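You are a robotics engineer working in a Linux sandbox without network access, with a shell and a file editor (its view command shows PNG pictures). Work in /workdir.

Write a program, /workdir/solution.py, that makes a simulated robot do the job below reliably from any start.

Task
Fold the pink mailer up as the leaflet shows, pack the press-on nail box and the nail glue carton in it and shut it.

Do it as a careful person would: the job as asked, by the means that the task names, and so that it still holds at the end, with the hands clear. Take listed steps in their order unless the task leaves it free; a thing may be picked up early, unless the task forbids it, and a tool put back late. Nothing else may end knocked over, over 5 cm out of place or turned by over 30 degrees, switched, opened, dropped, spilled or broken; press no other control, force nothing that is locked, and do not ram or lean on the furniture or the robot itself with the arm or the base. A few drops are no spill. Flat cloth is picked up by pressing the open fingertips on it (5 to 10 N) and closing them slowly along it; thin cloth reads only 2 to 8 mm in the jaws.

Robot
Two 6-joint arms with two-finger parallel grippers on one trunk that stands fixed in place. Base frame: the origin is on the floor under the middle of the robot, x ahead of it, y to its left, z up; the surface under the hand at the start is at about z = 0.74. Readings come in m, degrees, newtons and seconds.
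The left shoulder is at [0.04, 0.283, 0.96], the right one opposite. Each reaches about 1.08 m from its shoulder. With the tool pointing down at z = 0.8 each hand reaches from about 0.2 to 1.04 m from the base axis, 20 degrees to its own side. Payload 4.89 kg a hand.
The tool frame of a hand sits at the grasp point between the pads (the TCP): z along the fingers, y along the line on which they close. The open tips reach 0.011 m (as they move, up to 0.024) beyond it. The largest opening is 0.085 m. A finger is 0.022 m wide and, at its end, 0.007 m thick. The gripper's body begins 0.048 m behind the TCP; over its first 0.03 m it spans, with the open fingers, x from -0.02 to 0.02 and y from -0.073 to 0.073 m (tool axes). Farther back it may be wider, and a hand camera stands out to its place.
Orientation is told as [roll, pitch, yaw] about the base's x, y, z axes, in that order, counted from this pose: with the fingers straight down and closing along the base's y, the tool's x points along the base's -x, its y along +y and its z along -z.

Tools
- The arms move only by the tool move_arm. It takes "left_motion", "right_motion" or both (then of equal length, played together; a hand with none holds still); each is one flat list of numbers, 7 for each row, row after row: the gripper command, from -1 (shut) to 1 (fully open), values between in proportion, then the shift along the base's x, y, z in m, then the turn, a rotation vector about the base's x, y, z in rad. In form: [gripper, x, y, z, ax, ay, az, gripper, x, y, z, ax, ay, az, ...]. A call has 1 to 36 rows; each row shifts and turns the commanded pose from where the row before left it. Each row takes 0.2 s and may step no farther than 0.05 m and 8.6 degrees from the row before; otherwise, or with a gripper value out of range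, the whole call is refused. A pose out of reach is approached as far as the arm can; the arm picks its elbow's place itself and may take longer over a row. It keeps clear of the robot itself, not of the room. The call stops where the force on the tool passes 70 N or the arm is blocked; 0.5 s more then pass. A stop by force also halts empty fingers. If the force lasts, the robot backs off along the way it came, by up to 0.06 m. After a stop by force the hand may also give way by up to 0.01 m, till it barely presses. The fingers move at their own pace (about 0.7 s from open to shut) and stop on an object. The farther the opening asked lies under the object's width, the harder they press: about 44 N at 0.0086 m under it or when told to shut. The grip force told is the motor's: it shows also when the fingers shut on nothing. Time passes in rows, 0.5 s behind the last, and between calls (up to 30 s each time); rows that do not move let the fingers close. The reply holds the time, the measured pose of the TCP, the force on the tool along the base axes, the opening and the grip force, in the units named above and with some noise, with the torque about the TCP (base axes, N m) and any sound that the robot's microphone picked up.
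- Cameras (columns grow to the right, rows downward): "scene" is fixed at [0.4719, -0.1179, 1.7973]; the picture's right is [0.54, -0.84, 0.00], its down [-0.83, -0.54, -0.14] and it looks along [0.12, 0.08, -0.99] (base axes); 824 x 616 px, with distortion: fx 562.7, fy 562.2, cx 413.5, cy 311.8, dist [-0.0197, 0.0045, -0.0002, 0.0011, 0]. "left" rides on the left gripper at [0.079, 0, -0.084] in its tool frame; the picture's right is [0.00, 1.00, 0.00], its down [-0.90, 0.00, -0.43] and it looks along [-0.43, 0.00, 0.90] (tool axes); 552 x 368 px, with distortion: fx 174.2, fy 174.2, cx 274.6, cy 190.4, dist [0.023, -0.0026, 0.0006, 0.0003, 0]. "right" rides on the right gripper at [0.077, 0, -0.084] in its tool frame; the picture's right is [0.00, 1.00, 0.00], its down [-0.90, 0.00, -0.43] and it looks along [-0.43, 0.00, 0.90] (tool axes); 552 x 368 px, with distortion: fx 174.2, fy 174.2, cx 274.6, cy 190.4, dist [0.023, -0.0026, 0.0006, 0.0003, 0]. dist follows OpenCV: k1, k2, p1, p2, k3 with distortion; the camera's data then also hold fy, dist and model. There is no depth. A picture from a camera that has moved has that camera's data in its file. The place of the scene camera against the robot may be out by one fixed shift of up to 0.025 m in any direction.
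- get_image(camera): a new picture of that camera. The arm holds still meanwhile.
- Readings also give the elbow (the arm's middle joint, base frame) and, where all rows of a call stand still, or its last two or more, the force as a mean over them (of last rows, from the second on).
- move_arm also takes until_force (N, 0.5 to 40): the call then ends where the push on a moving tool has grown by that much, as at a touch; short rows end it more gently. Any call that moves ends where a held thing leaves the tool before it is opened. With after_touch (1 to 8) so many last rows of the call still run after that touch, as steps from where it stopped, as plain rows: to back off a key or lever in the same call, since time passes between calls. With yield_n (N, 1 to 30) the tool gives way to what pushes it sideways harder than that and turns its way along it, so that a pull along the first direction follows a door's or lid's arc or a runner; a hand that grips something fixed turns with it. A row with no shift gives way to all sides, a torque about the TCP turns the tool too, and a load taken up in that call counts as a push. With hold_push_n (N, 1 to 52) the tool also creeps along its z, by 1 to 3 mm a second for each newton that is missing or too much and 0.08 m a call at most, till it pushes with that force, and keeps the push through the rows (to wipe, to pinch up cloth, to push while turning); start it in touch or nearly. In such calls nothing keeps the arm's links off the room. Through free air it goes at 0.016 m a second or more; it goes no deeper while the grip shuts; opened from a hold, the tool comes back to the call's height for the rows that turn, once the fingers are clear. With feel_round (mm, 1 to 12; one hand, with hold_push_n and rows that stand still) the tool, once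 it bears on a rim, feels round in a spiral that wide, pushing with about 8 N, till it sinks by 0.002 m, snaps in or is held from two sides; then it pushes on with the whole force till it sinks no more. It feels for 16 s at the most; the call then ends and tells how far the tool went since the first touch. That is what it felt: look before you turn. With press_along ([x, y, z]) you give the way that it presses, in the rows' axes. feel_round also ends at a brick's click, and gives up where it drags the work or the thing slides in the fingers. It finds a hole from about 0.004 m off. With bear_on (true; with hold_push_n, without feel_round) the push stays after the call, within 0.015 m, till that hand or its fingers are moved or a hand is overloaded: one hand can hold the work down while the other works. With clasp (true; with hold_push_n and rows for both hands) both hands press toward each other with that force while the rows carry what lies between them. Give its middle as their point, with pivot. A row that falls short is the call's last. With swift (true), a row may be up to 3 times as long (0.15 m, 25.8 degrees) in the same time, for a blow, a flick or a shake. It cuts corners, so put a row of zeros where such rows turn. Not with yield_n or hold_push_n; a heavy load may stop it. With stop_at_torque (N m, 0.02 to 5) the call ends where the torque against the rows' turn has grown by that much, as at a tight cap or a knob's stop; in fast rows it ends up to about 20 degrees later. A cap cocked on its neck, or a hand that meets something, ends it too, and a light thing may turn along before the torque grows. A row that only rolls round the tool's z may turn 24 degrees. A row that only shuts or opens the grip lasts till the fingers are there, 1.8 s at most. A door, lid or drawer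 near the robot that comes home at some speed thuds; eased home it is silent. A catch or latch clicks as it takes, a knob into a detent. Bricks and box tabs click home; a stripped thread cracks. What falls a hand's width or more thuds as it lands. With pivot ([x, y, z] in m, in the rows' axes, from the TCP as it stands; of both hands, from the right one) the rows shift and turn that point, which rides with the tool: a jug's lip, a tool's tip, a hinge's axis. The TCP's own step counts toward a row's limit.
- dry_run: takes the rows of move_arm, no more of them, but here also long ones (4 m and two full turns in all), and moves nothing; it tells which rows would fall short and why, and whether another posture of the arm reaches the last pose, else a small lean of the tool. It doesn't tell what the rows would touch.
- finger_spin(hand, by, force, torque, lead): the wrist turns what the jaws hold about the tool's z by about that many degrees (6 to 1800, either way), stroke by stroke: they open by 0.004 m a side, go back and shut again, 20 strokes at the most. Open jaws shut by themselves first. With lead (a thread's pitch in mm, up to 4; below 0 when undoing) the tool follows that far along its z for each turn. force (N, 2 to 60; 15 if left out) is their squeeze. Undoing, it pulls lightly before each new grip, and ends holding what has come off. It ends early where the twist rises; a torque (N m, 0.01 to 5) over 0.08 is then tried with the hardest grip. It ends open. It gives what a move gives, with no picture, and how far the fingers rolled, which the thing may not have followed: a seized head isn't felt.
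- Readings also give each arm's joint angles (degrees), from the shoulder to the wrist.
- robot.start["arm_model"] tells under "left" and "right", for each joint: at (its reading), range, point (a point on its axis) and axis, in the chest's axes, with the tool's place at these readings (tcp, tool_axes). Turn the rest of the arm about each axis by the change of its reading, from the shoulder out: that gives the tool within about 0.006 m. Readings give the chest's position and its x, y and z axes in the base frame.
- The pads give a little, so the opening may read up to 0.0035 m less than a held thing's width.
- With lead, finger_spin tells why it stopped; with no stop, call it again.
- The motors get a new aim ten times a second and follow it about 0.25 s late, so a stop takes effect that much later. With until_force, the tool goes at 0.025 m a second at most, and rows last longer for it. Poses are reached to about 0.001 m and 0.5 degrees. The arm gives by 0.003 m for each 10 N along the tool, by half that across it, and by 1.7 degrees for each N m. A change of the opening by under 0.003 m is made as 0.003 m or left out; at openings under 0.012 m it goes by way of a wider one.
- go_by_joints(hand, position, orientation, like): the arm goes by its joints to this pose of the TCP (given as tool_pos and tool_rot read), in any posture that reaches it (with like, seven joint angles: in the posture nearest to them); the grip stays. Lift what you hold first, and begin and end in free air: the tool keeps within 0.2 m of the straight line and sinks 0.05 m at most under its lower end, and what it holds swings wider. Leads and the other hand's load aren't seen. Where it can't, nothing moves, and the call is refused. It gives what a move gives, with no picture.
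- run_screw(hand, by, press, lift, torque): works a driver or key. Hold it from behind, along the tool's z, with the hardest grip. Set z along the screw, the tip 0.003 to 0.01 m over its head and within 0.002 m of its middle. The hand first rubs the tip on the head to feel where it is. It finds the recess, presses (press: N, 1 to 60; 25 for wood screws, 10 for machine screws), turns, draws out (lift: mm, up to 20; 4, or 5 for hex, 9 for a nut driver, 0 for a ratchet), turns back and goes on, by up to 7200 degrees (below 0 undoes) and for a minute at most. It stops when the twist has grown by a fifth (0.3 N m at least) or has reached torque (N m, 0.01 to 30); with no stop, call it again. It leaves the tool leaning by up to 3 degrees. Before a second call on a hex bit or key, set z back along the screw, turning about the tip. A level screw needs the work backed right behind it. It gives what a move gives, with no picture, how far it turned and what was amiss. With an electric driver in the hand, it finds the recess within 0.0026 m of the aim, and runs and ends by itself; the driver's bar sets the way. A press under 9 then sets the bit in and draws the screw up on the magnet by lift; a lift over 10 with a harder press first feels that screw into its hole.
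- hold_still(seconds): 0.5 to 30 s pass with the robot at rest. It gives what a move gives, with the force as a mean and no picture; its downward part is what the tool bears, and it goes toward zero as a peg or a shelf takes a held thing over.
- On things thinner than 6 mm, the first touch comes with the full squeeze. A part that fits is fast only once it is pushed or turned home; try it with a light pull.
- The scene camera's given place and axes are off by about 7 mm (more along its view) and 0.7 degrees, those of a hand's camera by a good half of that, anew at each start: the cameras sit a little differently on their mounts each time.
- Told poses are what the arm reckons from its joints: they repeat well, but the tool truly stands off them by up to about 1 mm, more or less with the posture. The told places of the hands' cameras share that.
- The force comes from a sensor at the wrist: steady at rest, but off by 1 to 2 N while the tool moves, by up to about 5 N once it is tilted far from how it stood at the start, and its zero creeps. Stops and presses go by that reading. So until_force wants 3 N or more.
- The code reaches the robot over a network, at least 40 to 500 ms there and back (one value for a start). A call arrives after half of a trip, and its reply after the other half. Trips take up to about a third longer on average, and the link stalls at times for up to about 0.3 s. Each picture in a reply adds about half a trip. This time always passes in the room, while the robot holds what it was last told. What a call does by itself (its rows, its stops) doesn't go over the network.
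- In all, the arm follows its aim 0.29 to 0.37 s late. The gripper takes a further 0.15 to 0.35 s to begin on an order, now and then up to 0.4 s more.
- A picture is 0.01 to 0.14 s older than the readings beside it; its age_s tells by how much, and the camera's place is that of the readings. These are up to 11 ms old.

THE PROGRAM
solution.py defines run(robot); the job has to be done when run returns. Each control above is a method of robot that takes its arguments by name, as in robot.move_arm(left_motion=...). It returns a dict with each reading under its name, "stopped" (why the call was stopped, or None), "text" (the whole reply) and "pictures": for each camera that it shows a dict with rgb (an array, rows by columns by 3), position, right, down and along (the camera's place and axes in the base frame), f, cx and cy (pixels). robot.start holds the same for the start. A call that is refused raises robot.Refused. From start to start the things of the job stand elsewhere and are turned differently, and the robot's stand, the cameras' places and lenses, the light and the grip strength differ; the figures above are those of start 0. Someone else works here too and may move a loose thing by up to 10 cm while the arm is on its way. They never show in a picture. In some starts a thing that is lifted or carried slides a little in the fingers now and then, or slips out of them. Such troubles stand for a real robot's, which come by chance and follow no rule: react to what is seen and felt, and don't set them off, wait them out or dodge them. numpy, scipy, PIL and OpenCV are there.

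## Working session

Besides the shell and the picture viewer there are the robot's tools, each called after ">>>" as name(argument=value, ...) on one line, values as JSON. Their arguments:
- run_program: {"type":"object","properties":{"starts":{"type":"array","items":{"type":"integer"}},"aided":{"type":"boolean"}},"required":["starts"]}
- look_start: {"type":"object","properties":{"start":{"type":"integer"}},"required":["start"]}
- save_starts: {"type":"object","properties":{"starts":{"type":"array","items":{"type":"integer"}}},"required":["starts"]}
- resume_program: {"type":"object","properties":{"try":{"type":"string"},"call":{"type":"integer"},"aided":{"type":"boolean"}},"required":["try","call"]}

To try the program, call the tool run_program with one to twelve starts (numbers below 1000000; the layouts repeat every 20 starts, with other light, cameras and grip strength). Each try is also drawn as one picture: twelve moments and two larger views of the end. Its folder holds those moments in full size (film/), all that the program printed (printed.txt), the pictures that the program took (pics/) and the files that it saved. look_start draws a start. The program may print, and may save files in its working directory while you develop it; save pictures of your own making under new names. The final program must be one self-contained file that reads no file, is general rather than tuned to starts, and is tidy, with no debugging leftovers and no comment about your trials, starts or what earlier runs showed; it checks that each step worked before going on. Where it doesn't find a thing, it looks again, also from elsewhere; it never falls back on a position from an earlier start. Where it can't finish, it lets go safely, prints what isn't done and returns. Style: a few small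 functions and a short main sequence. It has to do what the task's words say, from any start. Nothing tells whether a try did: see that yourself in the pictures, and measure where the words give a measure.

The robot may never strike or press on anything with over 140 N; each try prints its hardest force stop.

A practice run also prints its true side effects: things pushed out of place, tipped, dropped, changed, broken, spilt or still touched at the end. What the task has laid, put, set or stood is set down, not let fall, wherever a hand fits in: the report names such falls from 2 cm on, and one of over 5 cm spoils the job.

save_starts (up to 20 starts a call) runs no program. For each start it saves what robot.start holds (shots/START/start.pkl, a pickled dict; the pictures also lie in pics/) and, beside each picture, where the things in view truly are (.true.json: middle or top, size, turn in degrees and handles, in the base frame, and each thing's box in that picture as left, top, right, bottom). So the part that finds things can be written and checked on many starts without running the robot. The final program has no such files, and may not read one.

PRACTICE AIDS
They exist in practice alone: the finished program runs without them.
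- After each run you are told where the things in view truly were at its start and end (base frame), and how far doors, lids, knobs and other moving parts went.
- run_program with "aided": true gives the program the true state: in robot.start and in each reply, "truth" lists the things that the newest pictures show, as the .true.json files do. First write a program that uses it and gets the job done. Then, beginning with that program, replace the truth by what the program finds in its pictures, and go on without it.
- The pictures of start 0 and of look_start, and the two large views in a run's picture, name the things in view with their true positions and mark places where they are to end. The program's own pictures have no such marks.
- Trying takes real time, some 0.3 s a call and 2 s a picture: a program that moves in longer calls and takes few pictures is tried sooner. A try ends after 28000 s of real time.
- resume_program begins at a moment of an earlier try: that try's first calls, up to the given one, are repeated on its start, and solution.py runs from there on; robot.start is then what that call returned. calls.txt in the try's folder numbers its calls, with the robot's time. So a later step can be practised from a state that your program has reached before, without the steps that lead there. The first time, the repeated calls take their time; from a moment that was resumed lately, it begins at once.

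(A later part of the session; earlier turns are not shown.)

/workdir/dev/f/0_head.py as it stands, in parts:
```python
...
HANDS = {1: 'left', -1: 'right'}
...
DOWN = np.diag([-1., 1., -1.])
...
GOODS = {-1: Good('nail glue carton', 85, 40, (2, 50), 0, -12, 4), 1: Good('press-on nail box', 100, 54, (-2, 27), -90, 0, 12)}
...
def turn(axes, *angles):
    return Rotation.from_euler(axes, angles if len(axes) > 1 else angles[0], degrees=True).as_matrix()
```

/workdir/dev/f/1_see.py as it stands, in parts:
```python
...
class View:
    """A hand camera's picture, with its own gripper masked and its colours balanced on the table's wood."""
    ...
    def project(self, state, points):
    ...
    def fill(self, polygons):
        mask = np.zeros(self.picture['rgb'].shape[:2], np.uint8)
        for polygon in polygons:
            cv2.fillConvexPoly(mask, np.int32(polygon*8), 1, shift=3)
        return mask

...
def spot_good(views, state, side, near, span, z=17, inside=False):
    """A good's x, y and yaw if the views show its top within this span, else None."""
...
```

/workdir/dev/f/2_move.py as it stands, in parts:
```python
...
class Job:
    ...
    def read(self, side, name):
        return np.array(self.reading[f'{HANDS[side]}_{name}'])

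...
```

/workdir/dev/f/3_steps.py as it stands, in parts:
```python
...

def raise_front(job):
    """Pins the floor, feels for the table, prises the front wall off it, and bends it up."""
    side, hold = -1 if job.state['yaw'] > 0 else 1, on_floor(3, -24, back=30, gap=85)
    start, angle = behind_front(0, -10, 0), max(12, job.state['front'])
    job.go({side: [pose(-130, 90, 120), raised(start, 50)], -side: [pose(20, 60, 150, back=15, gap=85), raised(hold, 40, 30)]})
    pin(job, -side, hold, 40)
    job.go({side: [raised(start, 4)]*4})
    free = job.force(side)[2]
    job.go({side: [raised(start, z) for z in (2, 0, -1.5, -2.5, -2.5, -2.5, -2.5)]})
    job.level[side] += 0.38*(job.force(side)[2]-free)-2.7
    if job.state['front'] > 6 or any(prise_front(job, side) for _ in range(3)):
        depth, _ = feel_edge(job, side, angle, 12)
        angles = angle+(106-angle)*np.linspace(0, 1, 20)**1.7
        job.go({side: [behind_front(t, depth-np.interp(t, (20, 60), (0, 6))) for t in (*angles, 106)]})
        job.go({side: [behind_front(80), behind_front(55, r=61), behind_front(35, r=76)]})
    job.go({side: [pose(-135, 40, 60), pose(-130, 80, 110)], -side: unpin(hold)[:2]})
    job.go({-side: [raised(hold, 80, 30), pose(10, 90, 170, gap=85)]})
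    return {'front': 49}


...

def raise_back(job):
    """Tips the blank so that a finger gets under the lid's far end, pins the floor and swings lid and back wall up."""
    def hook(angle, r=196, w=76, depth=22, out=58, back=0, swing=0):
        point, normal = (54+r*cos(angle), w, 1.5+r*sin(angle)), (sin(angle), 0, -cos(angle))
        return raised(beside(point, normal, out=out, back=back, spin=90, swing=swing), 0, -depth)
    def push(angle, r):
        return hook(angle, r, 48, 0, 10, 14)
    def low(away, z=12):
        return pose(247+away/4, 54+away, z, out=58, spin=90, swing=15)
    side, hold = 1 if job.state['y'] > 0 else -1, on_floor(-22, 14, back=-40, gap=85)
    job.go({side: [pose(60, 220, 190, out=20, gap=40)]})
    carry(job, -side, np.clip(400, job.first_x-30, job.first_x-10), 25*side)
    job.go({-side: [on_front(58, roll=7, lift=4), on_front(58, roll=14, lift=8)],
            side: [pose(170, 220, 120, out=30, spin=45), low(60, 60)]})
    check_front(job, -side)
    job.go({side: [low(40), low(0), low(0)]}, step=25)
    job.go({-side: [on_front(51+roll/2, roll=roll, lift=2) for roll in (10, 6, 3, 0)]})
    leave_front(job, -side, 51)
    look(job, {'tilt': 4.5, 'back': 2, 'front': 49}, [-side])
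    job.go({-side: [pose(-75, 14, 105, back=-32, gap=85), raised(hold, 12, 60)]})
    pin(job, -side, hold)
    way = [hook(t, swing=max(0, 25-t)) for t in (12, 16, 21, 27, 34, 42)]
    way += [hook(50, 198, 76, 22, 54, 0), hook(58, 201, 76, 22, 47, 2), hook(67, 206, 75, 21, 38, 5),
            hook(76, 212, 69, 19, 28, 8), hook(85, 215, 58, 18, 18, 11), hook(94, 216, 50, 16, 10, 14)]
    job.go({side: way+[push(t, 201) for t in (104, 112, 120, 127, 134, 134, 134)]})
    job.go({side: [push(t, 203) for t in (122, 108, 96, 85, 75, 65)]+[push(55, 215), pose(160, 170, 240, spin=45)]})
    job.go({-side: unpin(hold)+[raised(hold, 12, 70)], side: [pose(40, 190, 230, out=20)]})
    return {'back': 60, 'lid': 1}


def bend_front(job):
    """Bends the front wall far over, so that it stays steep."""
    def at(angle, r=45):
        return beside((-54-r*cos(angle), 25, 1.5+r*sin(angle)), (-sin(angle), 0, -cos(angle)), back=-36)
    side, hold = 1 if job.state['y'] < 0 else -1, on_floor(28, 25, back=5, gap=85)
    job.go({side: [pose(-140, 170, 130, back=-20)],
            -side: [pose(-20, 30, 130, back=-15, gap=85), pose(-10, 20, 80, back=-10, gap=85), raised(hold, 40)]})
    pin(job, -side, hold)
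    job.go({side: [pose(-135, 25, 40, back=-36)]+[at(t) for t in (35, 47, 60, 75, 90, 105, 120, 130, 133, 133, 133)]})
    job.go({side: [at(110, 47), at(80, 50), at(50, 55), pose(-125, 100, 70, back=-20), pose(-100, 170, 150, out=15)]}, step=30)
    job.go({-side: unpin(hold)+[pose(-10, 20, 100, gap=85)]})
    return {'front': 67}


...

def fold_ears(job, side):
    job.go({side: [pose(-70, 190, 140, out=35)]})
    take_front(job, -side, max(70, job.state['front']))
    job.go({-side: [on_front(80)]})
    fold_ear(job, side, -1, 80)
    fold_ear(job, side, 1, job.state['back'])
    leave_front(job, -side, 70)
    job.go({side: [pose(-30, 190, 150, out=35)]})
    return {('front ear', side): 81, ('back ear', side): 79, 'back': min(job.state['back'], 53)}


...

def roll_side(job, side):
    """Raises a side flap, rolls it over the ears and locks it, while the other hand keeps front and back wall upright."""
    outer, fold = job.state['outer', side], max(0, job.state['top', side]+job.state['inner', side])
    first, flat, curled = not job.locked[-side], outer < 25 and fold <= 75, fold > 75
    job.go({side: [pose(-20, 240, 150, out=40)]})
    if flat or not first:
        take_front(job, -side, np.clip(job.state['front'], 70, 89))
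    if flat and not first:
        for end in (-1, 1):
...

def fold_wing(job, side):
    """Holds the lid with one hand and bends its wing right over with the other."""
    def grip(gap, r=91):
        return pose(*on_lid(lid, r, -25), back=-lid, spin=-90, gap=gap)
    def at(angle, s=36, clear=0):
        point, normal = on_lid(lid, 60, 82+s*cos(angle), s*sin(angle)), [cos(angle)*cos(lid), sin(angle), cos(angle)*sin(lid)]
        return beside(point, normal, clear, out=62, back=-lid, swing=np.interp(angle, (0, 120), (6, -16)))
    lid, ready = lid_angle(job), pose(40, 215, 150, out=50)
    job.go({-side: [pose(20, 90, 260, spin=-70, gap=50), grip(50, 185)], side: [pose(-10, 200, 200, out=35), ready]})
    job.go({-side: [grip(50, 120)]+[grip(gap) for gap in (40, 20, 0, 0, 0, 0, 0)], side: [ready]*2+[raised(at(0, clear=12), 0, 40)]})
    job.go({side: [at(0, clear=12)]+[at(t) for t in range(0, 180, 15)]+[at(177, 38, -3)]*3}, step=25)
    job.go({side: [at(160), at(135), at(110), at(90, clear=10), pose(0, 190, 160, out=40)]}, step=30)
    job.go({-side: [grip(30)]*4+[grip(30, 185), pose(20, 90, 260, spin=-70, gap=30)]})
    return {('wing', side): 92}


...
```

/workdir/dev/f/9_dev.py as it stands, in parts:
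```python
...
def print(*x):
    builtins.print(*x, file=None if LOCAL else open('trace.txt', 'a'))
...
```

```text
truly, at the start (base frame, m): pink mailer middle [0.61, 0.026, 0.741], turned -111.0 degrees; press-on nail box middle [0.643, 0.384, 0.748], turned -108.0 degrees; pink mailer inside top [0.614, 0.025, 0.743], turned -111.0 degrees; nail glue carton middle [0.668, -0.264, 0.748], turned 91.0 degrees; pink mailer right inner wall middle [0.543, -0.149, 0.741], turned to 0.0 degrees (shut 90.0, open 0.0); pink mailer right wall top middle [0.554, -0.119, 0.741], turned to 0.0 degrees (shut 90.0, open 0.0); pink mailer right back ear middle [0.646, -0.109, 0.741], turned to 0.0 degrees (shut 90.0, open 0.0); pink mailer right outer wall middle [0.566, -0.088, 0.741], turned to -0.0 degrees (shut 90.0, open 0.0); pink mailer right lid wing middle [0.728, -0.13, 0.741], turned to 0.0 degrees (shut 90.0, open 0.0); pink mailer right front ear middle [0.493, -0.05, 0.741], turned to -0.0 degrees (shut 90.0, open 0.0); pink mailer left front ear middle [0.574, 0.162, 0.741], turned to -0.0 degrees (shut 90.0, open 0.0); pink mailer left inner wall middle [0.677, 0.202, 0.741], turned to 0.0 degrees (shut 90.0, open 0.0); pink mailer back wall middle [0.688, -0.003, 0.741], turned to -0.0 degrees (shut 90.0, open 0.0); pink mailer left wall top middle [0.666, 0.172, 0.741], turned to 0.0 degrees (shut 90.0, open 0.0); pink mailer left outer wall middle [0.654, 0.141, 0.741], turned to -0.0 degrees (shut 90.0, open 0.0); pink mailer lid middle [0.764, -0.033, 0.741], turned to -0.0 degrees (shut 90.0, open 0.0)
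truly, at the end (base frame, m): pink mailer middle [0.552, 0.062, 0.741], turned -87.0 degrees; press-on nail box middle [0.643, 0.384, 0.748], turned -108.0 degrees; pink mailer inside top [0.556, 0.062, 0.743], turned -87.0 degrees; nail glue carton middle [0.668, -0.264, 0.748], turned 91.0 degrees; pink mailer tuck flap middle [0.635, 0.067, 0.928], turned to -0.4 degrees (shut 90.0, open 0.0); pink mailer left lid wing middle [0.612, 0.169, 0.852], turned to 0.0 degrees (shut 90.0, open 0.0); pink mailer right lid wing middle [0.625, -0.038, 0.852], turned to -1.3 degrees (shut 90.0, open 0.0); pink mailer lid middle [0.618, 0.066, 0.852], turned to -11.5 degrees (shut 90.0, open 0.0); pink mailer left wall top middle [0.547, 0.152, 0.801], turned to 80.0 degrees (shut 90.0, open 0.0); pink mailer right wall top middle [0.557, -0.028, 0.801], turned to 84.9 degrees (shut 90.0, open 0.0); pink mailer left inner wall middle [0.547, 0.148, 0.773], turned to 99.2 degrees (shut 90.0, open 0.0); pink mailer left outer wall middle [0.547, 0.155, 0.771], turned to 89.6 degrees (shut 90.0, open 0.0); pink mailer right inner wall middle [0.557, -0.024, 0.772], turned to 94.3 degrees (shut 90.0, open 0.0); pink mailer right outer wall middle [0.558, -0.031, 0.771], turned to 89.5 degrees (shut 90.0, open 0.0); pink mailer front wall middle [0.498, 0.059, 0.771], turned to 89.2 degrees (shut 90.0, open 0.0); pink mailer back wall middle [0.607, 0.065, 0.771], turned to 89.0 degrees (shut 90.0, open 0.0)
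truly, parts that move: pink mailer right inner wall turns from 90 (shut) to 0 (open) degrees: 0 at the start, 0 to 109.4 on the way, 94.3 at the end; pink mailer right wall top turns from 90 (shut) to 0 (open) degrees: 0 at the start, 0 to 99.1 on the way, 84.9 at the end; pink mailer right back ear turns from 90 (shut) to 0 (open) degrees: 0 at the start, 0 to 89.8 on the way, 89.5 at the end; pink mailer right outer wall turns from 90 (shut) to 0 (open) degrees: -0 at the start, -0 to 90.3 on the way, 89.5 at the end; pink mailer right lid wing turns from 90 (shut) to 0 (open) degrees: 0 at the start, -1.3 to 1.4 on the way, -1.3 at the end; pink mailer right front ear turns from 90 (shut) to 0 (open) degrees: -0 at the start, -0 to 89.8 on the way, 89.5 at the end; pink mailer left front ear turns from 90 (shut) to 0 (open) degrees: -0 at the start, -0 to 90 on the way, 89.5 at the end; pink mailer left inner wall turns from 90 (shut) to 0 (open) degrees: 0 at the start, 0 to 111 on the way, 99.2 at the end

start 38: the program ran to its end; ended at 497 s after 216 calls; force stops 0; side effects: none; picture: runs/035_start38/film.png
truly, at the start (base frame, m): pink mailer middle [0.454, -0.038, 0.741], turned -58.0 degrees; press-on nail box middle [0.519, 0.281, 0.748], turned 77.0 degrees; pink mailer inside top [0.458, -0.036, 0.743], turned -58.0 degrees; nail glue carton middle [0.509, -0.414, 0.748], turned -106.0 degrees; pink mailer left lid wing middle [0.539, 0.138, 0.741], turned to 0.0 degrees (shut 90.0, open 0.0); pink mailer left back ear middle [0.463, 0.102, 0.741], turned to 0.0 degrees (shut 90.0, open 0.0); pink mailer lid middle [0.594, 0.05, 0.741], turned to -0.0 degrees (shut 90.0, open 0.0); pink mailer tuck flap middle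 [0.66, 0.092, 0.741], turned to -0.0 degrees (shut 90.0, open 0.0); pink mailer back wall middle [0.525, 0.006, 0.741], turned to -0.0 degrees (shut 90.0, open 0.0); pink mailer right inner wall middle [0.555, -0.197, 0.741], turned to 0.0 degrees (shut 90.0, open 0.0); pink mailer left outer wall middle [0.389, 0.066, 0.741], turned to -0.0 degrees (shut 90.0, open 0.0); pink mailer left wall top middle [0.371, 0.093, 0.741], turned to 0.0 degrees (shut 90.0, open 0.0); pink mailer right wall top middle [0.537, -0.17, 0.741], turned to 0.0 degrees (shut 90.0, open 0.0); pink mailer left inner wall middle [0.354, 0.121, 0.741], turned to 0.0 degrees (shut 90.0, open 0.0); pink mailer right lid wing middle [0.65, -0.037, 0.741], turned to 0.0 degrees (shut 90.0, open 0.0); pink mailer right front ear middle [0.445, -0.178, 0.741], turned to -0.0 degrees (shut 90.0, open 0.0)
truly, at the end (base frame, m): pink mailer right wall top middle [0.492, -0.148, 0.801], turned to 80.0 degrees (shut 90.0, open 0.0); pink mailer left wall top middle [0.5, 0.032, 0.8], turned to 91.1 degrees (shut 90.0, open 0.0); pink mailer right lid wing middle [0.493, -0.139, 0.777], turned to 91.3 degrees (shut 90.0, open 0.0); pink mailer left lid wing middle [0.5, 0.024, 0.777], turned to 91.2 degrees (shut 90.0, open 0.0); pink mailer right inner wall middle [0.492, -0.144, 0.773], turned to 99.2 degrees (shut 90.0, open 0.0); pink mailer right outer wall middle [0.492, -0.151, 0.771], turned to 89.6 degrees (shut 90.0, open 0.0); pink mailer left outer wall middle [0.5, 0.036, 0.771], turned to 89.5 degrees (shut 90.0, open 0.0); pink mailer left inner wall middle [0.499, 0.029, 0.771], turned to 88.2 degrees (shut 90.0, open 0.0); pink mailer lid middle [0.496, -0.058, 0.798], turned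 to 91.3 degrees (shut 90.0, open 0.0); pink mailer front wall middle [0.442, -0.055, 0.771], turned to 89.2 degrees (shut 90.0, open 0.0); pink mailer tuck flap middle [0.445, -0.056, 0.77], turned to 88.2 degrees (shut 90.0, open 0.0); pink mailer back wall middle [0.549, -0.06, 0.771], turned to 91.1 degrees (shut 90.0, open 0.0); leaflet middle [0.846, -0.196, 0.873], turned -99.0 degrees
truly, parts that move: pink mailer left lid wing turns from 90 (shut) to 0 (open) degrees: 0 at the start, -1.3 to 172 on the way, 91.2 at the end; pink mailer left back ear turns from 90 (shut) to 0 (open) degrees: 0 at the start, 0 to 94.1 on the way, 89.5 at the end; pink mailer lid turns from 90 (shut) to 0 (open) degrees: -0 at the start, -34 to 91.4 on the way, 91.3 at the end; pink mailer tuck flap turns from 90 (shut) to 0 (open) degrees: -0 at the start, -1.5 to 115.6 on the way, 88.2 at the end; pink mailer back wall turns from 90 (shut) to 0 (open) degrees: -0 at the start, -0.1 to 124.1 on the way, 91.1 at the end; pink mailer right inner wall turns from 90 (shut) to 0 (open) degrees: 0 at the start, 0 to 106.6 on the way, 99.2 at the end; pink mailer left outer wall turns from 90 (shut) to 0 (open) degrees: -0 at the start, -0 to 90.6 on the way, 89.5 at the end; pink mailer left wall top turns from 90 (shut) to 0 (open) degrees: 0 at the start, 0 to 99.1 on the way, 91.1 at the end

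start 39: the program ran to its end; ended at 574 s after 238 calls; force stops 0; side effects: none; picture: runs/035_start39/film.png
truly, at the start (base frame, m): pink mailer middle [0.512, -0.145, 0.741], turned -102.0 degrees; press-on nail box middle [0.543, 0.294, 0.748], turned 94.0 degrees; pink mailer inside top [0.516, -0.146, 0.743], turned -102.0 degrees; nail glue carton middle [0.578, -0.366, 0.748], turned -103.0 degrees; pink mailer right inner wall middle [0.473, -0.329, 0.741], turned to 0.0 degrees (shut 90.0, open 0.0); pink mailer left inner wall middle [0.551, 0.039, 0.741], turned to 0.0 degrees (shut 90.0, open 0.0); pink mailer right back ear middle [0.569, -0.273, 0.741], turned to 0.0 degrees (shut 90.0, open 0.0); pink mailer left wall top middle [0.545, 0.008, 0.741], turned to 0.0 degrees (shut 90.0, open 0.0); pink mailer right lid wing middle [0.653, -0.281, 0.741], turned to 0.0 degrees (shut 90.0, open 0.0); pink mailer right wall top middle [0.48, -0.297, 0.741], turned to 0.0 degrees (shut 90.0, open 0.0); pink mailer left outer wall middle [0.538, -0.025, 0.741], turned to -0.0 degrees (shut 90.0, open 0.0); pink mailer right outer wall middle [0.487, -0.265, 0.741], turned to -0.0 degrees (shut 90.0, open 0.0); pink mailer left front ear middle [0.456, -0.017, 0.741], turned to -0.0 degrees (shut 90.0, open 0.0); pink mailer left back ear middle [0.616, -0.051, 0.741], turned to 0.0 degrees (shut 90.0, open 0.0); pink mailer left lid wing middle [0.696, -0.078, 0.741], turned to 0.0 degrees (shut 90.0, open 0.0); pink mailer right front ear middle [0.408, -0.239, 0.741], turned to -0.0 degrees (shut 90.0, open 0.0)
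truly, at the end (base frame, m): pink mailer left wall top middle [0.487, 0.065, 0.8], turned to 92.8 degrees (shut 90.0, open 0.0); pink mailer right wall top middle [0.485, -0.115, 0.801], turned to 89.8 degrees (shut 90.0, open 0.0); pink mailer left lid wing middle [0.487, 0.057, 0.777], turned to 91.4 degrees (shut 90.0, open 0.0); pink mailer right lid wing middle [0.486, -0.106, 0.777], turned to 91.5 degrees (shut 90.0, open 0.0); pink mailer left outer wall middle [0.487, 0.069, 0.771], turned to 89.5 degrees (shut 90.0, open 0.0); pink mailer left inner wall middle [0.487, 0.062, 0.771], turned to 86.5 degrees (shut 90.0, open 0.0); pink mailer right outer wall middle [0.485, -0.118, 0.771], turned to 89.5 degrees (shut 90.0, open 0.0); pink mailer right inner wall middle [0.485, -0.111, 0.772], turned to 89.5 degrees (shut 90.0, open 0.0); pink mailer lid middle [0.486, -0.025, 0.798], turned to 91.3 degrees (shut 90.0, open 0.0); pink mailer front wall middle [0.431, -0.024, 0.771], turned to 89.2 degrees (shut 90.0, open 0.0); pink mailer tuck flap middle [0.434, -0.024, 0.77], turned to 88.2 degrees (shut 90.0, open 0.0); pink mailer back wall middle [0.539, -0.025, 0.771], turned to 91.2 degrees (shut 90.0, open 0.0)
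truly, parts that move: pink mailer right inner wall turns from 90 (shut) to 0 (open) degrees: 0 at the start, 0 to 110.8 on the way, 89.5 at the end; pink mailer left inner wall turns from 90 (shut) to 0 (open) degrees: 0 at the start, 0 to 109.9 on the way, 86.5 at the end; pink mailer right back ear turns from 90 (shut) to 0 (open) degrees: 0 at the start, 0 to 94 on the way, 89.5 at the end; pink mailer left wall top turns from 90 (shut) to 0 (open) degrees: 0 at the start, 0 to 99.1 on the way, 92.8 at the end; pink mailer right lid wing turns from 90 (shut) to 0 (open) degrees: 0 at the start, 0 to 172 on the way, 91.5 at the end; pink mailer right wall top turns from 90 (shut) to 0 (open) degrees: 0 at the start, 0 to 97.9 on the way, 89.8 at the end; pink mailer left outer wall turns from 90 (shut) to 0 (open) degrees: -0 at the start, -0 to 90.6 on the way, 89.5 at the end; pink mailer right outer wall turns from 90 (shut) to 0 (open) degrees: -0 at the start, -0 to 90.6 on the way, 89.5 at the end
```

```bash
cd /workdir; cp dev/f/3_steps.py dev/steps_035.py; grep -vE '^[0-9]+ ' runs/035_start37/trace.txt | cut -c1-170; for r in runs/035_start*; do echo $r $(grep -vE '^[0-9]+ ' $r/trace.txt | grep -E '^[a-z]' | awk '{print $1}' | tr '\n' ' ' | sed 's/raise_front/RF/g; s/raise_back/RB/g; s/fold_ears/E/g; s/roll_side/S/g; s/fold_wing/W/g; s/bend_front/BF/g; s/survey//'); done
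```

```text
  good1 span550 z17 s1.65 [-96.0, 346.0, -88.0] err -1 -2 +0 z16 tilt0
  good-1 span550 z17 s1.10 [139.0, 242.0, 70.0] err -6 +13 -1 z16 tilt0
survey c9 p6 t10 610,26,-21 q0.96 [-0.0 -0.3 -0.0]
 mounts [-2.1, 1.9, -7.5, 0.3, -0.1, -0.2, 1.9, 1.1, 2.5, -0.1, -0.0, -0.1]
 edge 8.0 17N
 prise False level 0.8
 edge 10.0 16N
 prise True level 0.8
 edge 10.0 16N
 STOP 32 raise_front:500 stopped in row 3 (right hand): the held thing left the tool; the commanded pose is now the
raise_front c37 p8 t65 616,23,-21 q0.96 [+0.5 -0.8 +0.4] F50
raise_back. c47 p9 t89 581,63,25 q0.95 [-0.4 -2.8 +0.3]
raise_back c58 p11 t114 581,64,25 q0.91 [+1.1 -0.7 -0.3] B59
centre c65 p13 t128 546,66,0 q0.95 [+1.3 -0.8 -0.6]
bend_front c76 p15 t150 547,66,1 q0.91 [+0.9 -1.0 -0.4] F67
fold_ears-1 c86 p17 t177 547,67,1 q0.90 [+0.8 -0.5 -0.2] B51 rFE81 rBE77
fold_ears1 c96 p19 t204 548,66,1 q0.91 [+0.8 -0.9 -0.4] lFE81 lBE80
roll_side1. c105 p20 t226 548,64,1 q0.92 [-0.3 -2.3 +0.6] lO38
 STOP 112 lock_side:685 stopped in row 13 (left hand): the held thing left the tool; the commanded pose is now the
 STOP 113 lock_side:685 stopped in row 1 (left hand): the held thing left the tool; the commanded pose is now the 
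roll_side1 c122 p22 t280 CLICK 552,61,2 q0.93 [+1.0 -1.5 -0.6] F90 B88 lFE90 lBE90 lO88 lT83 lI98
roll_side-1 c144 p24 t337 CLICK 552,61,3 q0.94 [+0.3 -1.3 -0.2] rFE91 rBE90 rO89 rT83 rI98
lean_lid c150 p26 t354 553,61,3 q0.96 [+0.5 -1.0 +0.1] L-11
  good-1 span520 z17 s1.31 [97.0, 333.0, -88.0] err -0 -2 +0 z16 tilt0
  good-1 span130 z17 s0.49 None 
pack: the nail glue carton is not where it was
pack-1 c159 p30 t368 553,61,3 q0.93 [+0.5 -0.8 +0.1]
  good-1 span520 z17 s1.30 [97.0, 333.0, -88.0] err -0 -2 +0 z16 tilt0
  good-1 span130 z17 s0.52 None 
pack: the nail glue carton is not where it was
pack-1 c168 p34 t382 553,61,3 q0.93 [+0.6 -0.9 +0.1]
  good-1 span520 z17 s1.31 [97.0, 333.0, -88.0] err -0 -2 +0 z16 tilt0
  good-1 span130 z17 s0.53 None 
pack: the nail glue carton is not where it was
pack-1 c177 p38 t397 552,61,3 q0.93 [+0.4 -0.7 +0.0]
  good-1 span520 z17 s1.31 [99.0, 333.0, -88.0] err +0 -2 +0 z16 tilt0
  good-1 span130 z17 s0.50 None 
pack: the nail glue carton is not where it was
pack-1 c186 p42 t411 552,61,3 q0.95 [+0.4 -0.9 +0.1]
  good-1 span520 z17 s1.31 [97.0, 333.0, -88.0] err -1 -2 +0 z16 tilt0
  good-1 span130 z17 s0.53 None 
pack: the nail glue carton is not where it was
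pack-1 c195 p46 t426 553,61,3 q0.94 [+0.7 -0.9 +0.1]
  good-1 span520 z17 s1.32 [97.0, 334.0, -88.0] err -0 -3 +0 z16 tilt0
  good-1 span130 z17 s0.52 None 
pack: the nail glue carton is not where it was
pack-1 c204 p50 t440 553,61,3 q0.95 [+0.7 -0.8 +0.1]
Gave up: pack did not work. Not done: pack, pack, fold_wing, fold_wing, shut, press_lid
runs/035_start11 RF RB. RB centre BF E-1 E1 S1. S1 S-1 lean_lid pack-1 pack: pack1 pack1 W1 W-1 shut. shut
runs/035_start13 RF RB. RB centre BF E-1 E1 S1. S1 S1 press_home1 S-1 lean_lid pack-1 pack1 W1 W-1 shut. shut
runs/035_start20 RF RB. RB centre BF E1 E-1 S-1. S-1 S-1 S-1 S1 lean_lid pack-1 pack1 W1 W-1 shut. shut
runs/035_start25 RF RB. RB centre BF E-1 E1 S1. S1 S-1 lean_lid pack-1 pack1 W1 W-1 shut. shut
runs/035_start27 RF RB. RB centre BF E1 E-1 S-1. S-1 S1 lean_lid pack-1 pack1 W1 W-1 shut. shut
runs/035_start29 RF RB. RB centre BF E1 E-1 S-1. S-1 S1 lean_lid pack-1 pack1 W1 W-1 shut. shut
runs/035_start36 RF RB. RB centre BF E-1 E1 S1. S1 S1 press_home1 S-1 lean_lid pack-1 pack1 W1 W-1 shut. shut
runs/035_start37 RF RB. RB centre BF E-1 E1 S1. S1 S-1 lean_lid pack: pack-1 pack: pack-1 pack: pack-1 pack: pack-1 pack: pack-1 pack: pack-1
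runs/035_start38 RF RB. RB centre BF E1 E-1 S-1. S-1 S1 lean_lid pack-1 pack1 W1 W-1 shut. shut
runs/035_start39 RF RB. RB centre BF E1 E-1 S-1. S-1 press_home-1 S1 lean_lid pack-1 pack1 W1 W-1 shut. shut
runs/035_start4 RF RB. RB centre BF E1 E-1 S-1. S-1 S1 lean_lid pack-1 pack1 W1 W-1 shut. shut
runs/035_start8 RF RB. RB centre BF E-1 E1 S1. S1 S-1 lean_lid pack-1 pack1 W1 W-1 shut. shut
```

```bash
cd /workdir; for r in runs/035_start* runs/032_start*; do echo $r $(grep -E '^  good' $r/trace.txt | awk '{print $1 $2 ":" $4}' | sed 's/good//g; s/span/@/g; s/:s/=/' | awk -F= '!($1 in s){s[$1]=1; print}' | tr '\n' ' '); done; ls runs/035_start37/log* | sed -n 25,32p; cat dev/show.py
```

```text
runs/035_start11 1@550=1.69 -1@550=1.09 -1@520=1.24 -1@130=0.66 -1@30=0.32 -1@70=0.84 1@520=1.83 1@130=1.95 1@30=1.63 1@70=1.64
runs/035_start13 1@550=1.68 -1@550=1.00 -1@520=1.31 -1@130=1.36 -1@30=0.49 -1@70=1.10 1@520=1.93 1@130=1.86 1@30=1.36 1@70=1.52
runs/035_start20 1@550=1.40 -1@550=0.99 -1@520=1.29 -1@130=1.37 -1@30=0.56 -1@70=1.11 1@520=1.70 1@130=1.83 1@30=1.37 1@70=1.43
runs/035_start25 1@550=1.79 -1@550=1.05 -1@520=1.32 -1@130=1.38 -1@30=0.52 -1@70=1.09 1@520=1.89 1@130=1.99 1@30=1.35 1@70=1.58
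runs/035_start27 1@550=1.76 -1@550=1.18 -1@520=1.28 -1@130=1.20 -1@30=0.79 -1@70=1.01 1@520=1.81 1@130=1.90 1@30=1.05 1@70=1.64
runs/035_start29 1@550=1.81 -1@550=1.03 -1@520=1.34 -1@130=1.38 -1@30=0.44 -1@70=1.06 1@520=1.87 1@130=1.68 1@30=1.48 1@70=1.56
runs/035_start36 1@550=1.71 -1@550=1.07 -1@520=1.27 -1@130=1.22 -1@30=0.40 -1@70=0.95 1@520=1.87 1@130=2.06 1@30=1.70 1@70=1.53
runs/035_start37 1@550=1.65 -1@550=1.10 -1@520=1.31 -1@130=0.49
runs/035_start38 1@550=1.88 -1@550=1.08 -1@520=1.28 -1@130=1.35 -1@30=0.36 -1@70=0.82 1@520=1.94 1@130=2.00 1@30=1.60 1@70=1.64
runs/035_start39 1@550=1.74 -1@550=1.04 -1@520=1.25 -1@130=1.36 -1@30=0.56 -1@70=1.10 1@520=1.70 1@130=1.88 1@30=1.54 1@70=1.25
runs/035_start4 1@550=1.53 -1@550=1.18 -1@520=1.35 -1@130=1.38 -1@30=0.46 -1@70=1.11 1@520=1.13 1@130=1.78 1@30=1.37 1@70=1.47
runs/035_start8 1@550=1.68 -1@550=1.10 -1@520=1.29 -1@130=1.35 -1@30=0.51 -1@70=1.05 1@520=1.84 1@130=1.99 1@30=1.45 1@70=1.48
runs/032_start1 1@550=1.49 -1@550=1.00 -1@520=1.26 -1@130=1.29 -1@30=1.09 -1@70=0.78 1@520=1.78 1@130=2.01 1@30=1.50 1@70=1.54
runs/032_start10 1@550=1.64 -1@550=0.96 -1@520=1.28 -1@130=1.37 -1@30=0.46 -1@70=1.10 1@520=1.88 1@130=1.55 1@30=1.37 1@70=1.61
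runs/032_start11 1@550=1.69 -1@550=1.10
runs/032_start12 1@550=1.64 -1@550=1.07 -1@520=1.30 -1@130=1.36 -1@30=0.55 -1@70=1.05 1@520=1.88 1@130=1.94 1@30=1.21 1@70=1.48
runs/032_start13 1@550=1.68 -1@550=1.00 -1@520=1.31 -1@130=1.35 -1@30=0.52 -1@70=1.12 1@520=1.93 1@130=1.84 1@30=1.30 1@70=1.61
runs/032_start14 1@550=1.47 -1@550=1.06 -1@520=1.32 -1@130=1.37 -1@30=0.55 -1@70=1.10 1@520=1.75 1@130=1.73 1@30=1.03 1@70=1.34
runs/032_start15 1@550=1.70 -1@550=1.03 -1@520=1.31 -1@130=1.37 -1@30=0.48 -1@70=1.14 1@520=1.89 1@130=1.85 1@30=1.19 1@70=1.56
runs/032_start2 1@550=1.75 -1@550=1.03 -1@520=1.31 -1@130=1.37 -1@30=0.38 -1@70=0.95 1@520=1.90 1@130=1.81 1@30=1.53 1@70=1.65
runs/032_start3 1@550=1.58 -1@550=1.05 -1@520=1.34 -1@130=1.37 -1@30=0.55 -1@70=1.09 1@520=1.68 1@130=1.72 1@30=1.33 1@70=1.56
runs/032_start4 1@550=1.53 -1@550=1.18
runs/032_start6 1@550=1.82 -1@550=1.18 -1@520=1.35 -1@130=1.16 -1@30=0.36 -1@70=0.86 1@520=1.81 1@130=1.96 1@30=1.69 1@70=1.76
runs/032_start8 1@550=1.68 -1@550=1.10 -1@520=1.29 -1@130=1.35 -1@30=0.54 -1@70=1.07 1@520=1.85 1@130=2.00 1@30=1.34 1@70=1.59
runs/035_start37/log025_lean_lid_left.pkl
runs/035_start37/log026_lean_lid_right.pkl
runs/035_start37/log027_pack-1_right.pkl
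runs/035_start37/log028_pack-1_right.pkl
runs/035_start37/log029_pack-1_left.pkl
runs/035_start37/log030_pack-1_right.pkl
runs/035_start37/log031_pack-1_right.pkl
runs/035_start37/log032_pack-1_right.pkl
import sys, pickle, glob, numpy as np, cv2
ims=[]
for f in sys.argv[2:]:
    for g in sorted(glob.glob(f)):
        im = pickle.load(open(g,'rb'))['pic']['rgb'][..., ::-1].copy() if g.endswith('pkl') else cv2.resize(cv2.imread(g),(552,368))
        cv2.putText(im, g.split('/',1)[1][-40:], (4,14), 0, .45, (0,255,255), 1); ims.append(im)
n=int(sys.argv[1]); ims+= [ims[0]*0]*(-len(ims)%n)
cv2.imwrite('view/a.png', np.vstack([np.hstack(ims[i:i+n]) for i in range(0,len(ims),n)]))
```

```bash
cd /workdir; python3 dev/show.py 3 'runs/035_start37/log027*' 'runs/035_start37/log028*' 'runs/035_start11/log02[6-8]*pack-1*' 'runs/035_start38/log028*' 'runs/035_start38/log029*' 'runs/035_start38/log030*' 'runs/035_start27/log028*'
```

```text
(no output)
```

View /workdir/view/a.png

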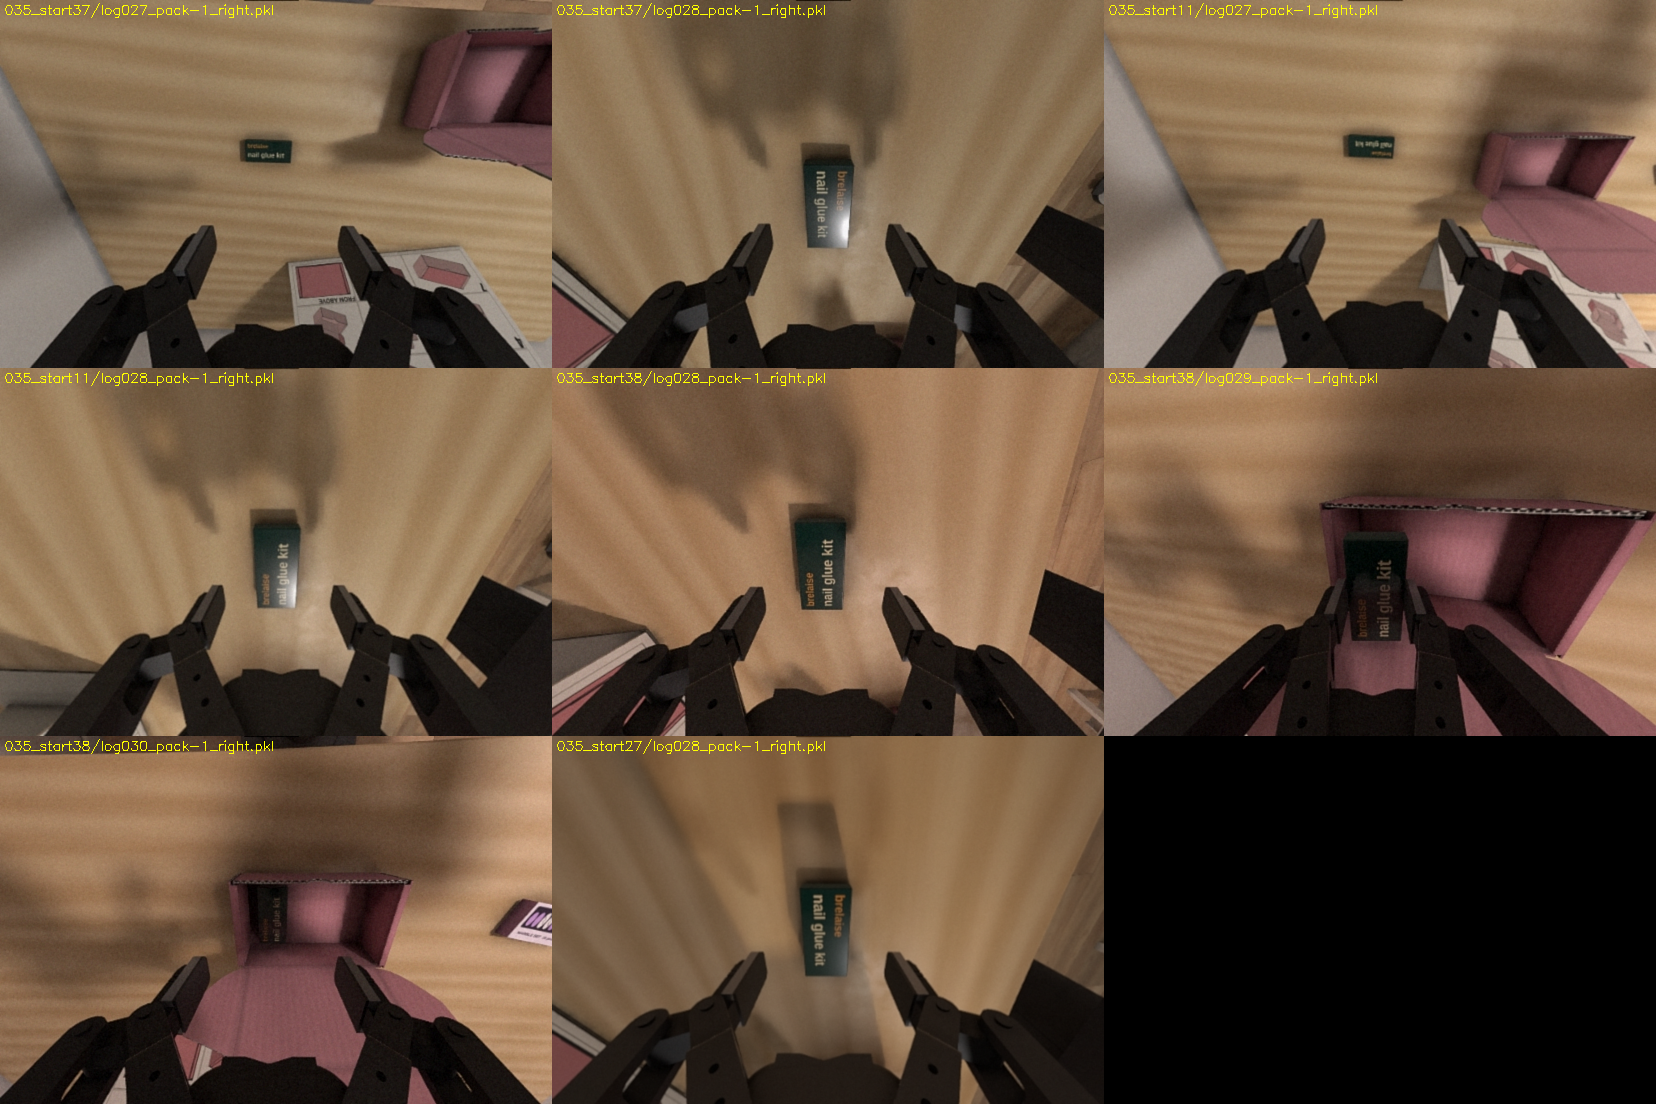

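```bash
cd /workdir; cat > dev/gt.py <<'E'
# offline test of spot_good on logged pictures
import sys, glob, pickle, re, os
exec(open('dev/f/0_head.py').read()+open('dev/f/1_see.py').read()+open('dev/f/2_move.py').read())
def load(f):
    d = pickle.load(open(f, 'rb')); s = 1 if d['cam'] == 'left' else -1; r = d['reading']; h = d['cam']
    tool = np.array(r[h+'_tool_pos'])*1000, turn('xyz', *r[h+'_tool_rot']) @ DOWN
    return d, s, View(d['pic'], s, tool), tool, r[h+'_opening']*1000
def cases(side, runs='runs/03[25-9]_start*'):
    for f in sorted(glob.glob(runs+f'/log*_pack{side}_{HANDS[side]}.pkl')):
        d, s, v, tool, gap = load(f)
        if abs(tool[1][2, 2]) < 0.97: continue
        z = tool[0][2]-740; t = [t for t in d['truth'] or [] if t['name'] == GOODS[side].name]
        kind = 'high' if z > 200 else 'in' if z > 140 else 'hand' if gap < 70 else 'close'
        yield f, d, v, tool, kind, t and t[0]
if __name__ == '__main__':
    np.set_printoptions(precision=2, suppress=True, linewidth=200)
    for run, n in (('035_start37', 28), ('035_start11', 28), ('035_start38', 29), ('035_start38', 30)):
        d, s, v, tool, gap = load(glob.glob(f'runs/{run}/log{n:03d}*')[0]); t = [t for t in d['truth'] if 'glue' in t['name']][0]
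        R = turn('z', t['yaw'])
        print(run, n)
        for name, im in (('g-r', v.logs[1]-v.logs[0]), ('b-r', v.logs[2]-v.logs[0]), ('g', v.logs[1])):
            for y in (-26, -16, 16, 26):
                P = np.array(t['centre'])*1000+[0, 0, 8.5]+np.array([(x, y, 0) for x in (-52, -38, -25, -10, 10, 25, 38, 52)]) @ R.T
                print(' ', name, y, cv2.remap(im, np.float32(v.project(d['state'], P))[None], None, cv2.INTER_LINEAR)[0])
E
python3 dev/gt.py
```

```text
035_start37 28
  g-r -26 [-0.23 -0.22 -0.22 -0.2  -0.21 -0.2  -0.21 -0.22]
  g-r -16 [-0.26  0.43  0.23  0.13  0.05  0.03  0.05 -0.19]
  g-r 16 [-0.22  0.18  0.03 -0.03 -0.04 -0.04 -0.04 -0.18]
  g-r 26 [-0.23 -0.18 -0.17 -0.17 -0.17 -0.15 -0.16 -0.17]
  b-r -26 [-0.61 -0.58 -0.56 -0.56 -0.54 -0.52 -0.56 -0.56]
  b-r -16 [-0.68  0.23  0.06 -0.04 -0.07 -0.08 -0.09 -0.51]
  b-r 16 [-0.58  0.04 -0.07 -0.12 -0.12 -0.11 -0.12 -0.46]
  b-r 26 [-0.57 -0.47 -0.45 -0.41 -0.43 -0.39 -0.42 -0.43]
  g -26 [4.92 4.86 4.85 4.85 4.89 4.96 5.03 5.05]
  g -16 [4.28 3.82 3.97 4.17 4.29 4.33 4.31 5.11]
  g 16 [4.71 4.02 4.43 5.   5.73 5.74 5.44 5.14]
  g 26 [4.58 4.85 4.92 5.   5.01 5.16 5.19 5.19]
035_start11 28
  g-r -26 [-0.16 -0.17 -0.16 -0.16 -0.18 -0.19 -0.22 -0.24]
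  g-r -16 [-0.18 -0.05 -0.04 -0.05 -0.03  0.02  0.16 -0.22]
  g-r 16 [-0.2  -0.04 -0.02 -0.05  0.14  0.27  0.44 -0.27]
  g-r 26 [-0.2  -0.21 -0.22 -0.22 -0.21 -0.23 -0.22 -0.23]
  b-r -26 [-0.43 -0.43 -0.43 -0.4  -0.45 -0.48 -0.55 -0.59]
  b-r -16 [-0.46 -0.14 -0.12 -0.13 -0.13 -0.11 -0.03 -0.6 ]
  b-r 16 [-0.52 -0.26 -0.21 -0.23 -0.02  0.09  0.23 -0.7 ]
  b-r 26 [-0.54 -0.53 -0.55 -0.55 -0.55 -0.57 -0.59 -0.59]
  g -26 [5.23 5.2  5.12 5.1  5.   4.96 4.78 4.48]
  g -16 [5.14 5.45 5.58 5.36 4.8  4.33 4.04 4.74]
  g 16 [5.06 4.38 4.32 4.28 4.12 3.94 3.86 4.28]
  g 26 [5.05 5.03 4.94 4.88 4.87 4.83 4.83 4.95]
035_start38 29
  g-r -26 [-0.39 -0.38 -0.34 -0.24 -0.24 -0.52 -0.44 -0.45]
  g-r -16 [-0.43 -0.39 -0.11 -0.37 -0.23  0.66  0.7  -0.57]
  g-r 16 [-0.41 -0.42 -0.47 -0.35  0.25  0.34  0.27 -0.52]
  g-r 26 [-0.43 -0.38 -0.28 -0.27 -0.41 -0.48 -0.44 -0.43]
  b-r -26 [-0.44 -0.44 -0.41 -0.37 -0.29 -0.53 -0.47 -0.48]
  b-r -16 [-0.45 -0.42 -0.27 -0.44 -0.33  0.31  0.49 -0.61]
  b-r 16 [-0.45 -0.47 -0.61 -0.48 -0.01  0.05  0.08 -0.57]
  b-r 26 [-0.47 -0.51 -0.4  -0.5  -0.46 -0.51 -0.49 -0.48]
  g -26 [4.55 4.45 4.11 3.14 4.02 4.02 4.4  4.24]
  g -16 [4.35 4.13 3.54 3.01 3.31 2.52 2.76 3.6 ]
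  g 16 [4.26 2.93 2.86 2.74 2.22 2.96 3.09 3.61]
  g 26 [4.12 3.18 3.15 3.26 3.76 3.89 4.01 4.06]
035_start38 30
  g-r -26 [-0.48 -0.53 -0.43 -0.45 -0.43 -0.42 -0.45 -0.35]
  g-r -16 [-0.45 -0.24 -0.26 -0.34 -0.06 -0.02 -0.   -0.3 ]
  g-r 16 [-0.48 -0.4  -0.33 -0.38 -0.09 -0.15 -0.18 -0.41]
  g-r 26 [-0.54 -0.51 -0.58 -0.81 -0.77 -0.45 -0.6  -0.4 ]
  b-r -26 [-0.54 -0.51 -0.46 -0.51 -0.48 -0.47 -0.5  -0.46]
  b-r -16 [-0.46 -0.34 -0.35 -0.5  -0.34 -0.28 -0.26 -0.41]
  b-r 16 [-0.54 -0.62 -0.46 -0.54 -0.28 -0.39 -0.43 -0.54]
  b-r 26 [-0.55 -0.56 -0.51 -0.89 -0.8  -0.52 -0.51 -0.49]
  g -26 [3.82 3.37 3.66 3.82 4.12 4.1  3.89 4.06]
  g -16 [3.78 3.15 3.39 3.14 3.16 3.3  3.04 4.14]
  g 16 [3.44 2.91 3.14 3.1  3.14 3.08 3.   3.87]
  g 26 [3.34 3.29 2.99 1.91 1.95 2.15 1.84 3.87]
```

```bash
cd /workdir; cat > dev/gt2.py <<'E'
import sys
sys.argv.append(''); exec(open('dev/gt.py').read().split("if __name__")[0])
exec(sys.argv[2])
side = int(sys.argv[1]); out = {}
_spot = spot
def spot(*a):
    global last; last = _spot(*a); return last
seen = set()
for f, d, v, tool, kind, t in cases(side):
    key = f.split('/')[1], kind
    if not t or key in seen: continue
    seen.add(key)
    c = np.array(t['centre'])*1000; st = d['state']; z = c[2]-740+8.5
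    near, span = {'high': ((st['x'], st['y']), 520), 'close': (c[:2], 130), 'hand': (tool[0][:2], 30), 'in': ((st['x'], st['y']), 70)}[kind]
    def run():
        spot_good([v], st, side, near, span, z, kind in ('in', 'hand') if os.environ.get('INH') else kind == 'in'); return last
    s, x, y, yaw = run()
    box = c+np.array([(i*(GOODS[side].length/2+6), j*(GOODS[side].width/2+6), k) for i in (-1, 1) for j in (-1, 1) for k in (-9, 9)]) @ turn('z', t['yaw']).T
    v.clear = v.clear*(1-v.fill([cv2.convexHull(np.float32(v.project(st, box)))]))
    out.setdefault(kind, []).append((round(s, 2), round(run()[0], 2), round(float(np.hypot(x-c[0], y-c[1])), 1), round(abs((yaw-t['yaw']+90) % 180-90), 1), f.split('/')[1][-7:]))
for kind, r in out.items():
    print(kind, len(r), 'low', [(a[0], a[4]) for a in sorted(r)[:3]], 'false', [(a[1], a[4]) for a in sorted(r, key=lambda a: -a[1])[:3]], 'err', sorted(a[2] for a in r)[-4:], 'yaw', sorted(float(a[3]) for a in r)[-3:])
E
(python3 dev/gt2.py 1 > /tmp/g1.txt &); python3 dev/gt2.py -1; python3 dev/gt2.py -1 '
def like_good(self, side, inside):
    r, g, b = self.logs
    return np.minimum(likely(g-r+0.35 if inside else (g+b)/2-r+0.2), np.maximum(likely(4.6-g), 0.2))
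View.like_good = like_good'; cat /tmp/g1.txt
```

```text
high 22 low [(1.24, 'start11'), (1.25, 'start39'), (1.25, '_start1')] false [(0.78, '_start1'), (0.41, 'start15'), (0.36, 'start10')] err [2.7, 2.7, 2.7, 3.4] yaw [1.0, 1.5, 1.5]
close 22 low [(0.49, 'start37'), (0.67, 'start11'), (1.16, '_start6')] false [(-0.2, 'start14'), (-0.24, 'start15'), (-0.29, '_start1')] err [3.2, 3.6, 4.1, 4.2] yaw [1.0, 1.0, 2.5]
hand 21 low [(0.31, 'start11'), (0.35, 'start38'), (0.36, '_start6')] false [(0.7, '_start1'), (-0.2, 'start14'), (-0.23, 'start13')] err [7.5, 7.9, 10.5, 20.2] yaw [14.0, 17.5, 43.0]
in 21 low [(0.78, '_start1'), (0.82, 'start38'), (0.84, 'start11')] false [(0.78, 'start25'), (0.77, '_start1'), (0.7, '_start8')] err [4.2, 5.1, 13.2, 32.6] yaw [2.0, 2.5, 3.0]
high 22 low [(1.07, 'start11'), (1.13, 'start36'), (1.14, 'start39')] false [(0.76, '_start1'), (0.72, 'start15'), (0.58, 'start10')] err [2.7, 2.7, 2.7, 3.4] yaw [1.5, 1.5, 2.0]
close 22 low [(0.94, 'start37'), (0.99, 'start11'), (1.16, 'start27')] false [(-0.02, 'start27'), (-0.22, 'start15'), (-0.3, '_start1')] err [2.2, 2.2, 3.2, 3.2] yaw [1.5, 1.5, 2.0]
hand 21 low [(0.37, 'start11'), (0.38, 'start38'), (0.43, '_start6')] false [(0.7, '_start1'), (-0.13, 'start14'), (-0.22, 'start13')] err [10.8, 10.8, 11.0, 20.5] yaw [19.0, 19.5, 43.0]
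in 21 low [(0.78, '_start1'), (0.82, 'start38'), (0.84, 'start11')] false [(0.78, 'start25'), (0.77, '_start1'), (0.69, 'start38')] err [4.2, 5.1, 13.2, 32.6] yaw [2.0, 2.5, 3.0]
high 21 low [(1.14, '_start4'), (1.68, '_start3'), (1.71, 'start20')] false [(0.9, 'start11'), (0.81, 'start38'), (0.78, 'start10')] err [2.0, 2.3, 3.0, 3.2] yaw [0.5, 0.5, 1.0]
close 21 low [(1.56, 'start10'), (1.69, 'start29'), (1.73, '_start3')] false [(-0.13, '_start1'), (-0.32, '_start3'), (-0.41, 'start39')] err [2.2, 2.2, 2.2, 3.2] yaw [1.0, 1.0, 1.5]
hand 21 low [(1.17, 'start27'), (1.19, 'start14'), (1.2, 'start15')] false [(-0.28, 'start20'), (-0.39, 'start10'), (-0.39, 'start13')] err [4.0, 4.0, 4.1, 4.2] yaw [1.0, 1.5, 2.0]
in 21 low [(1.25, 'start39'), (1.32, 'start14'), (1.43, 'start20')] false [(-0.3, 'start10'), (-0.32, 'start12'), (-0.33, 'start15')] err [2.3, 2.4, 2.5, 2.7] yaw [2.5, 3.0, 3.5]
```

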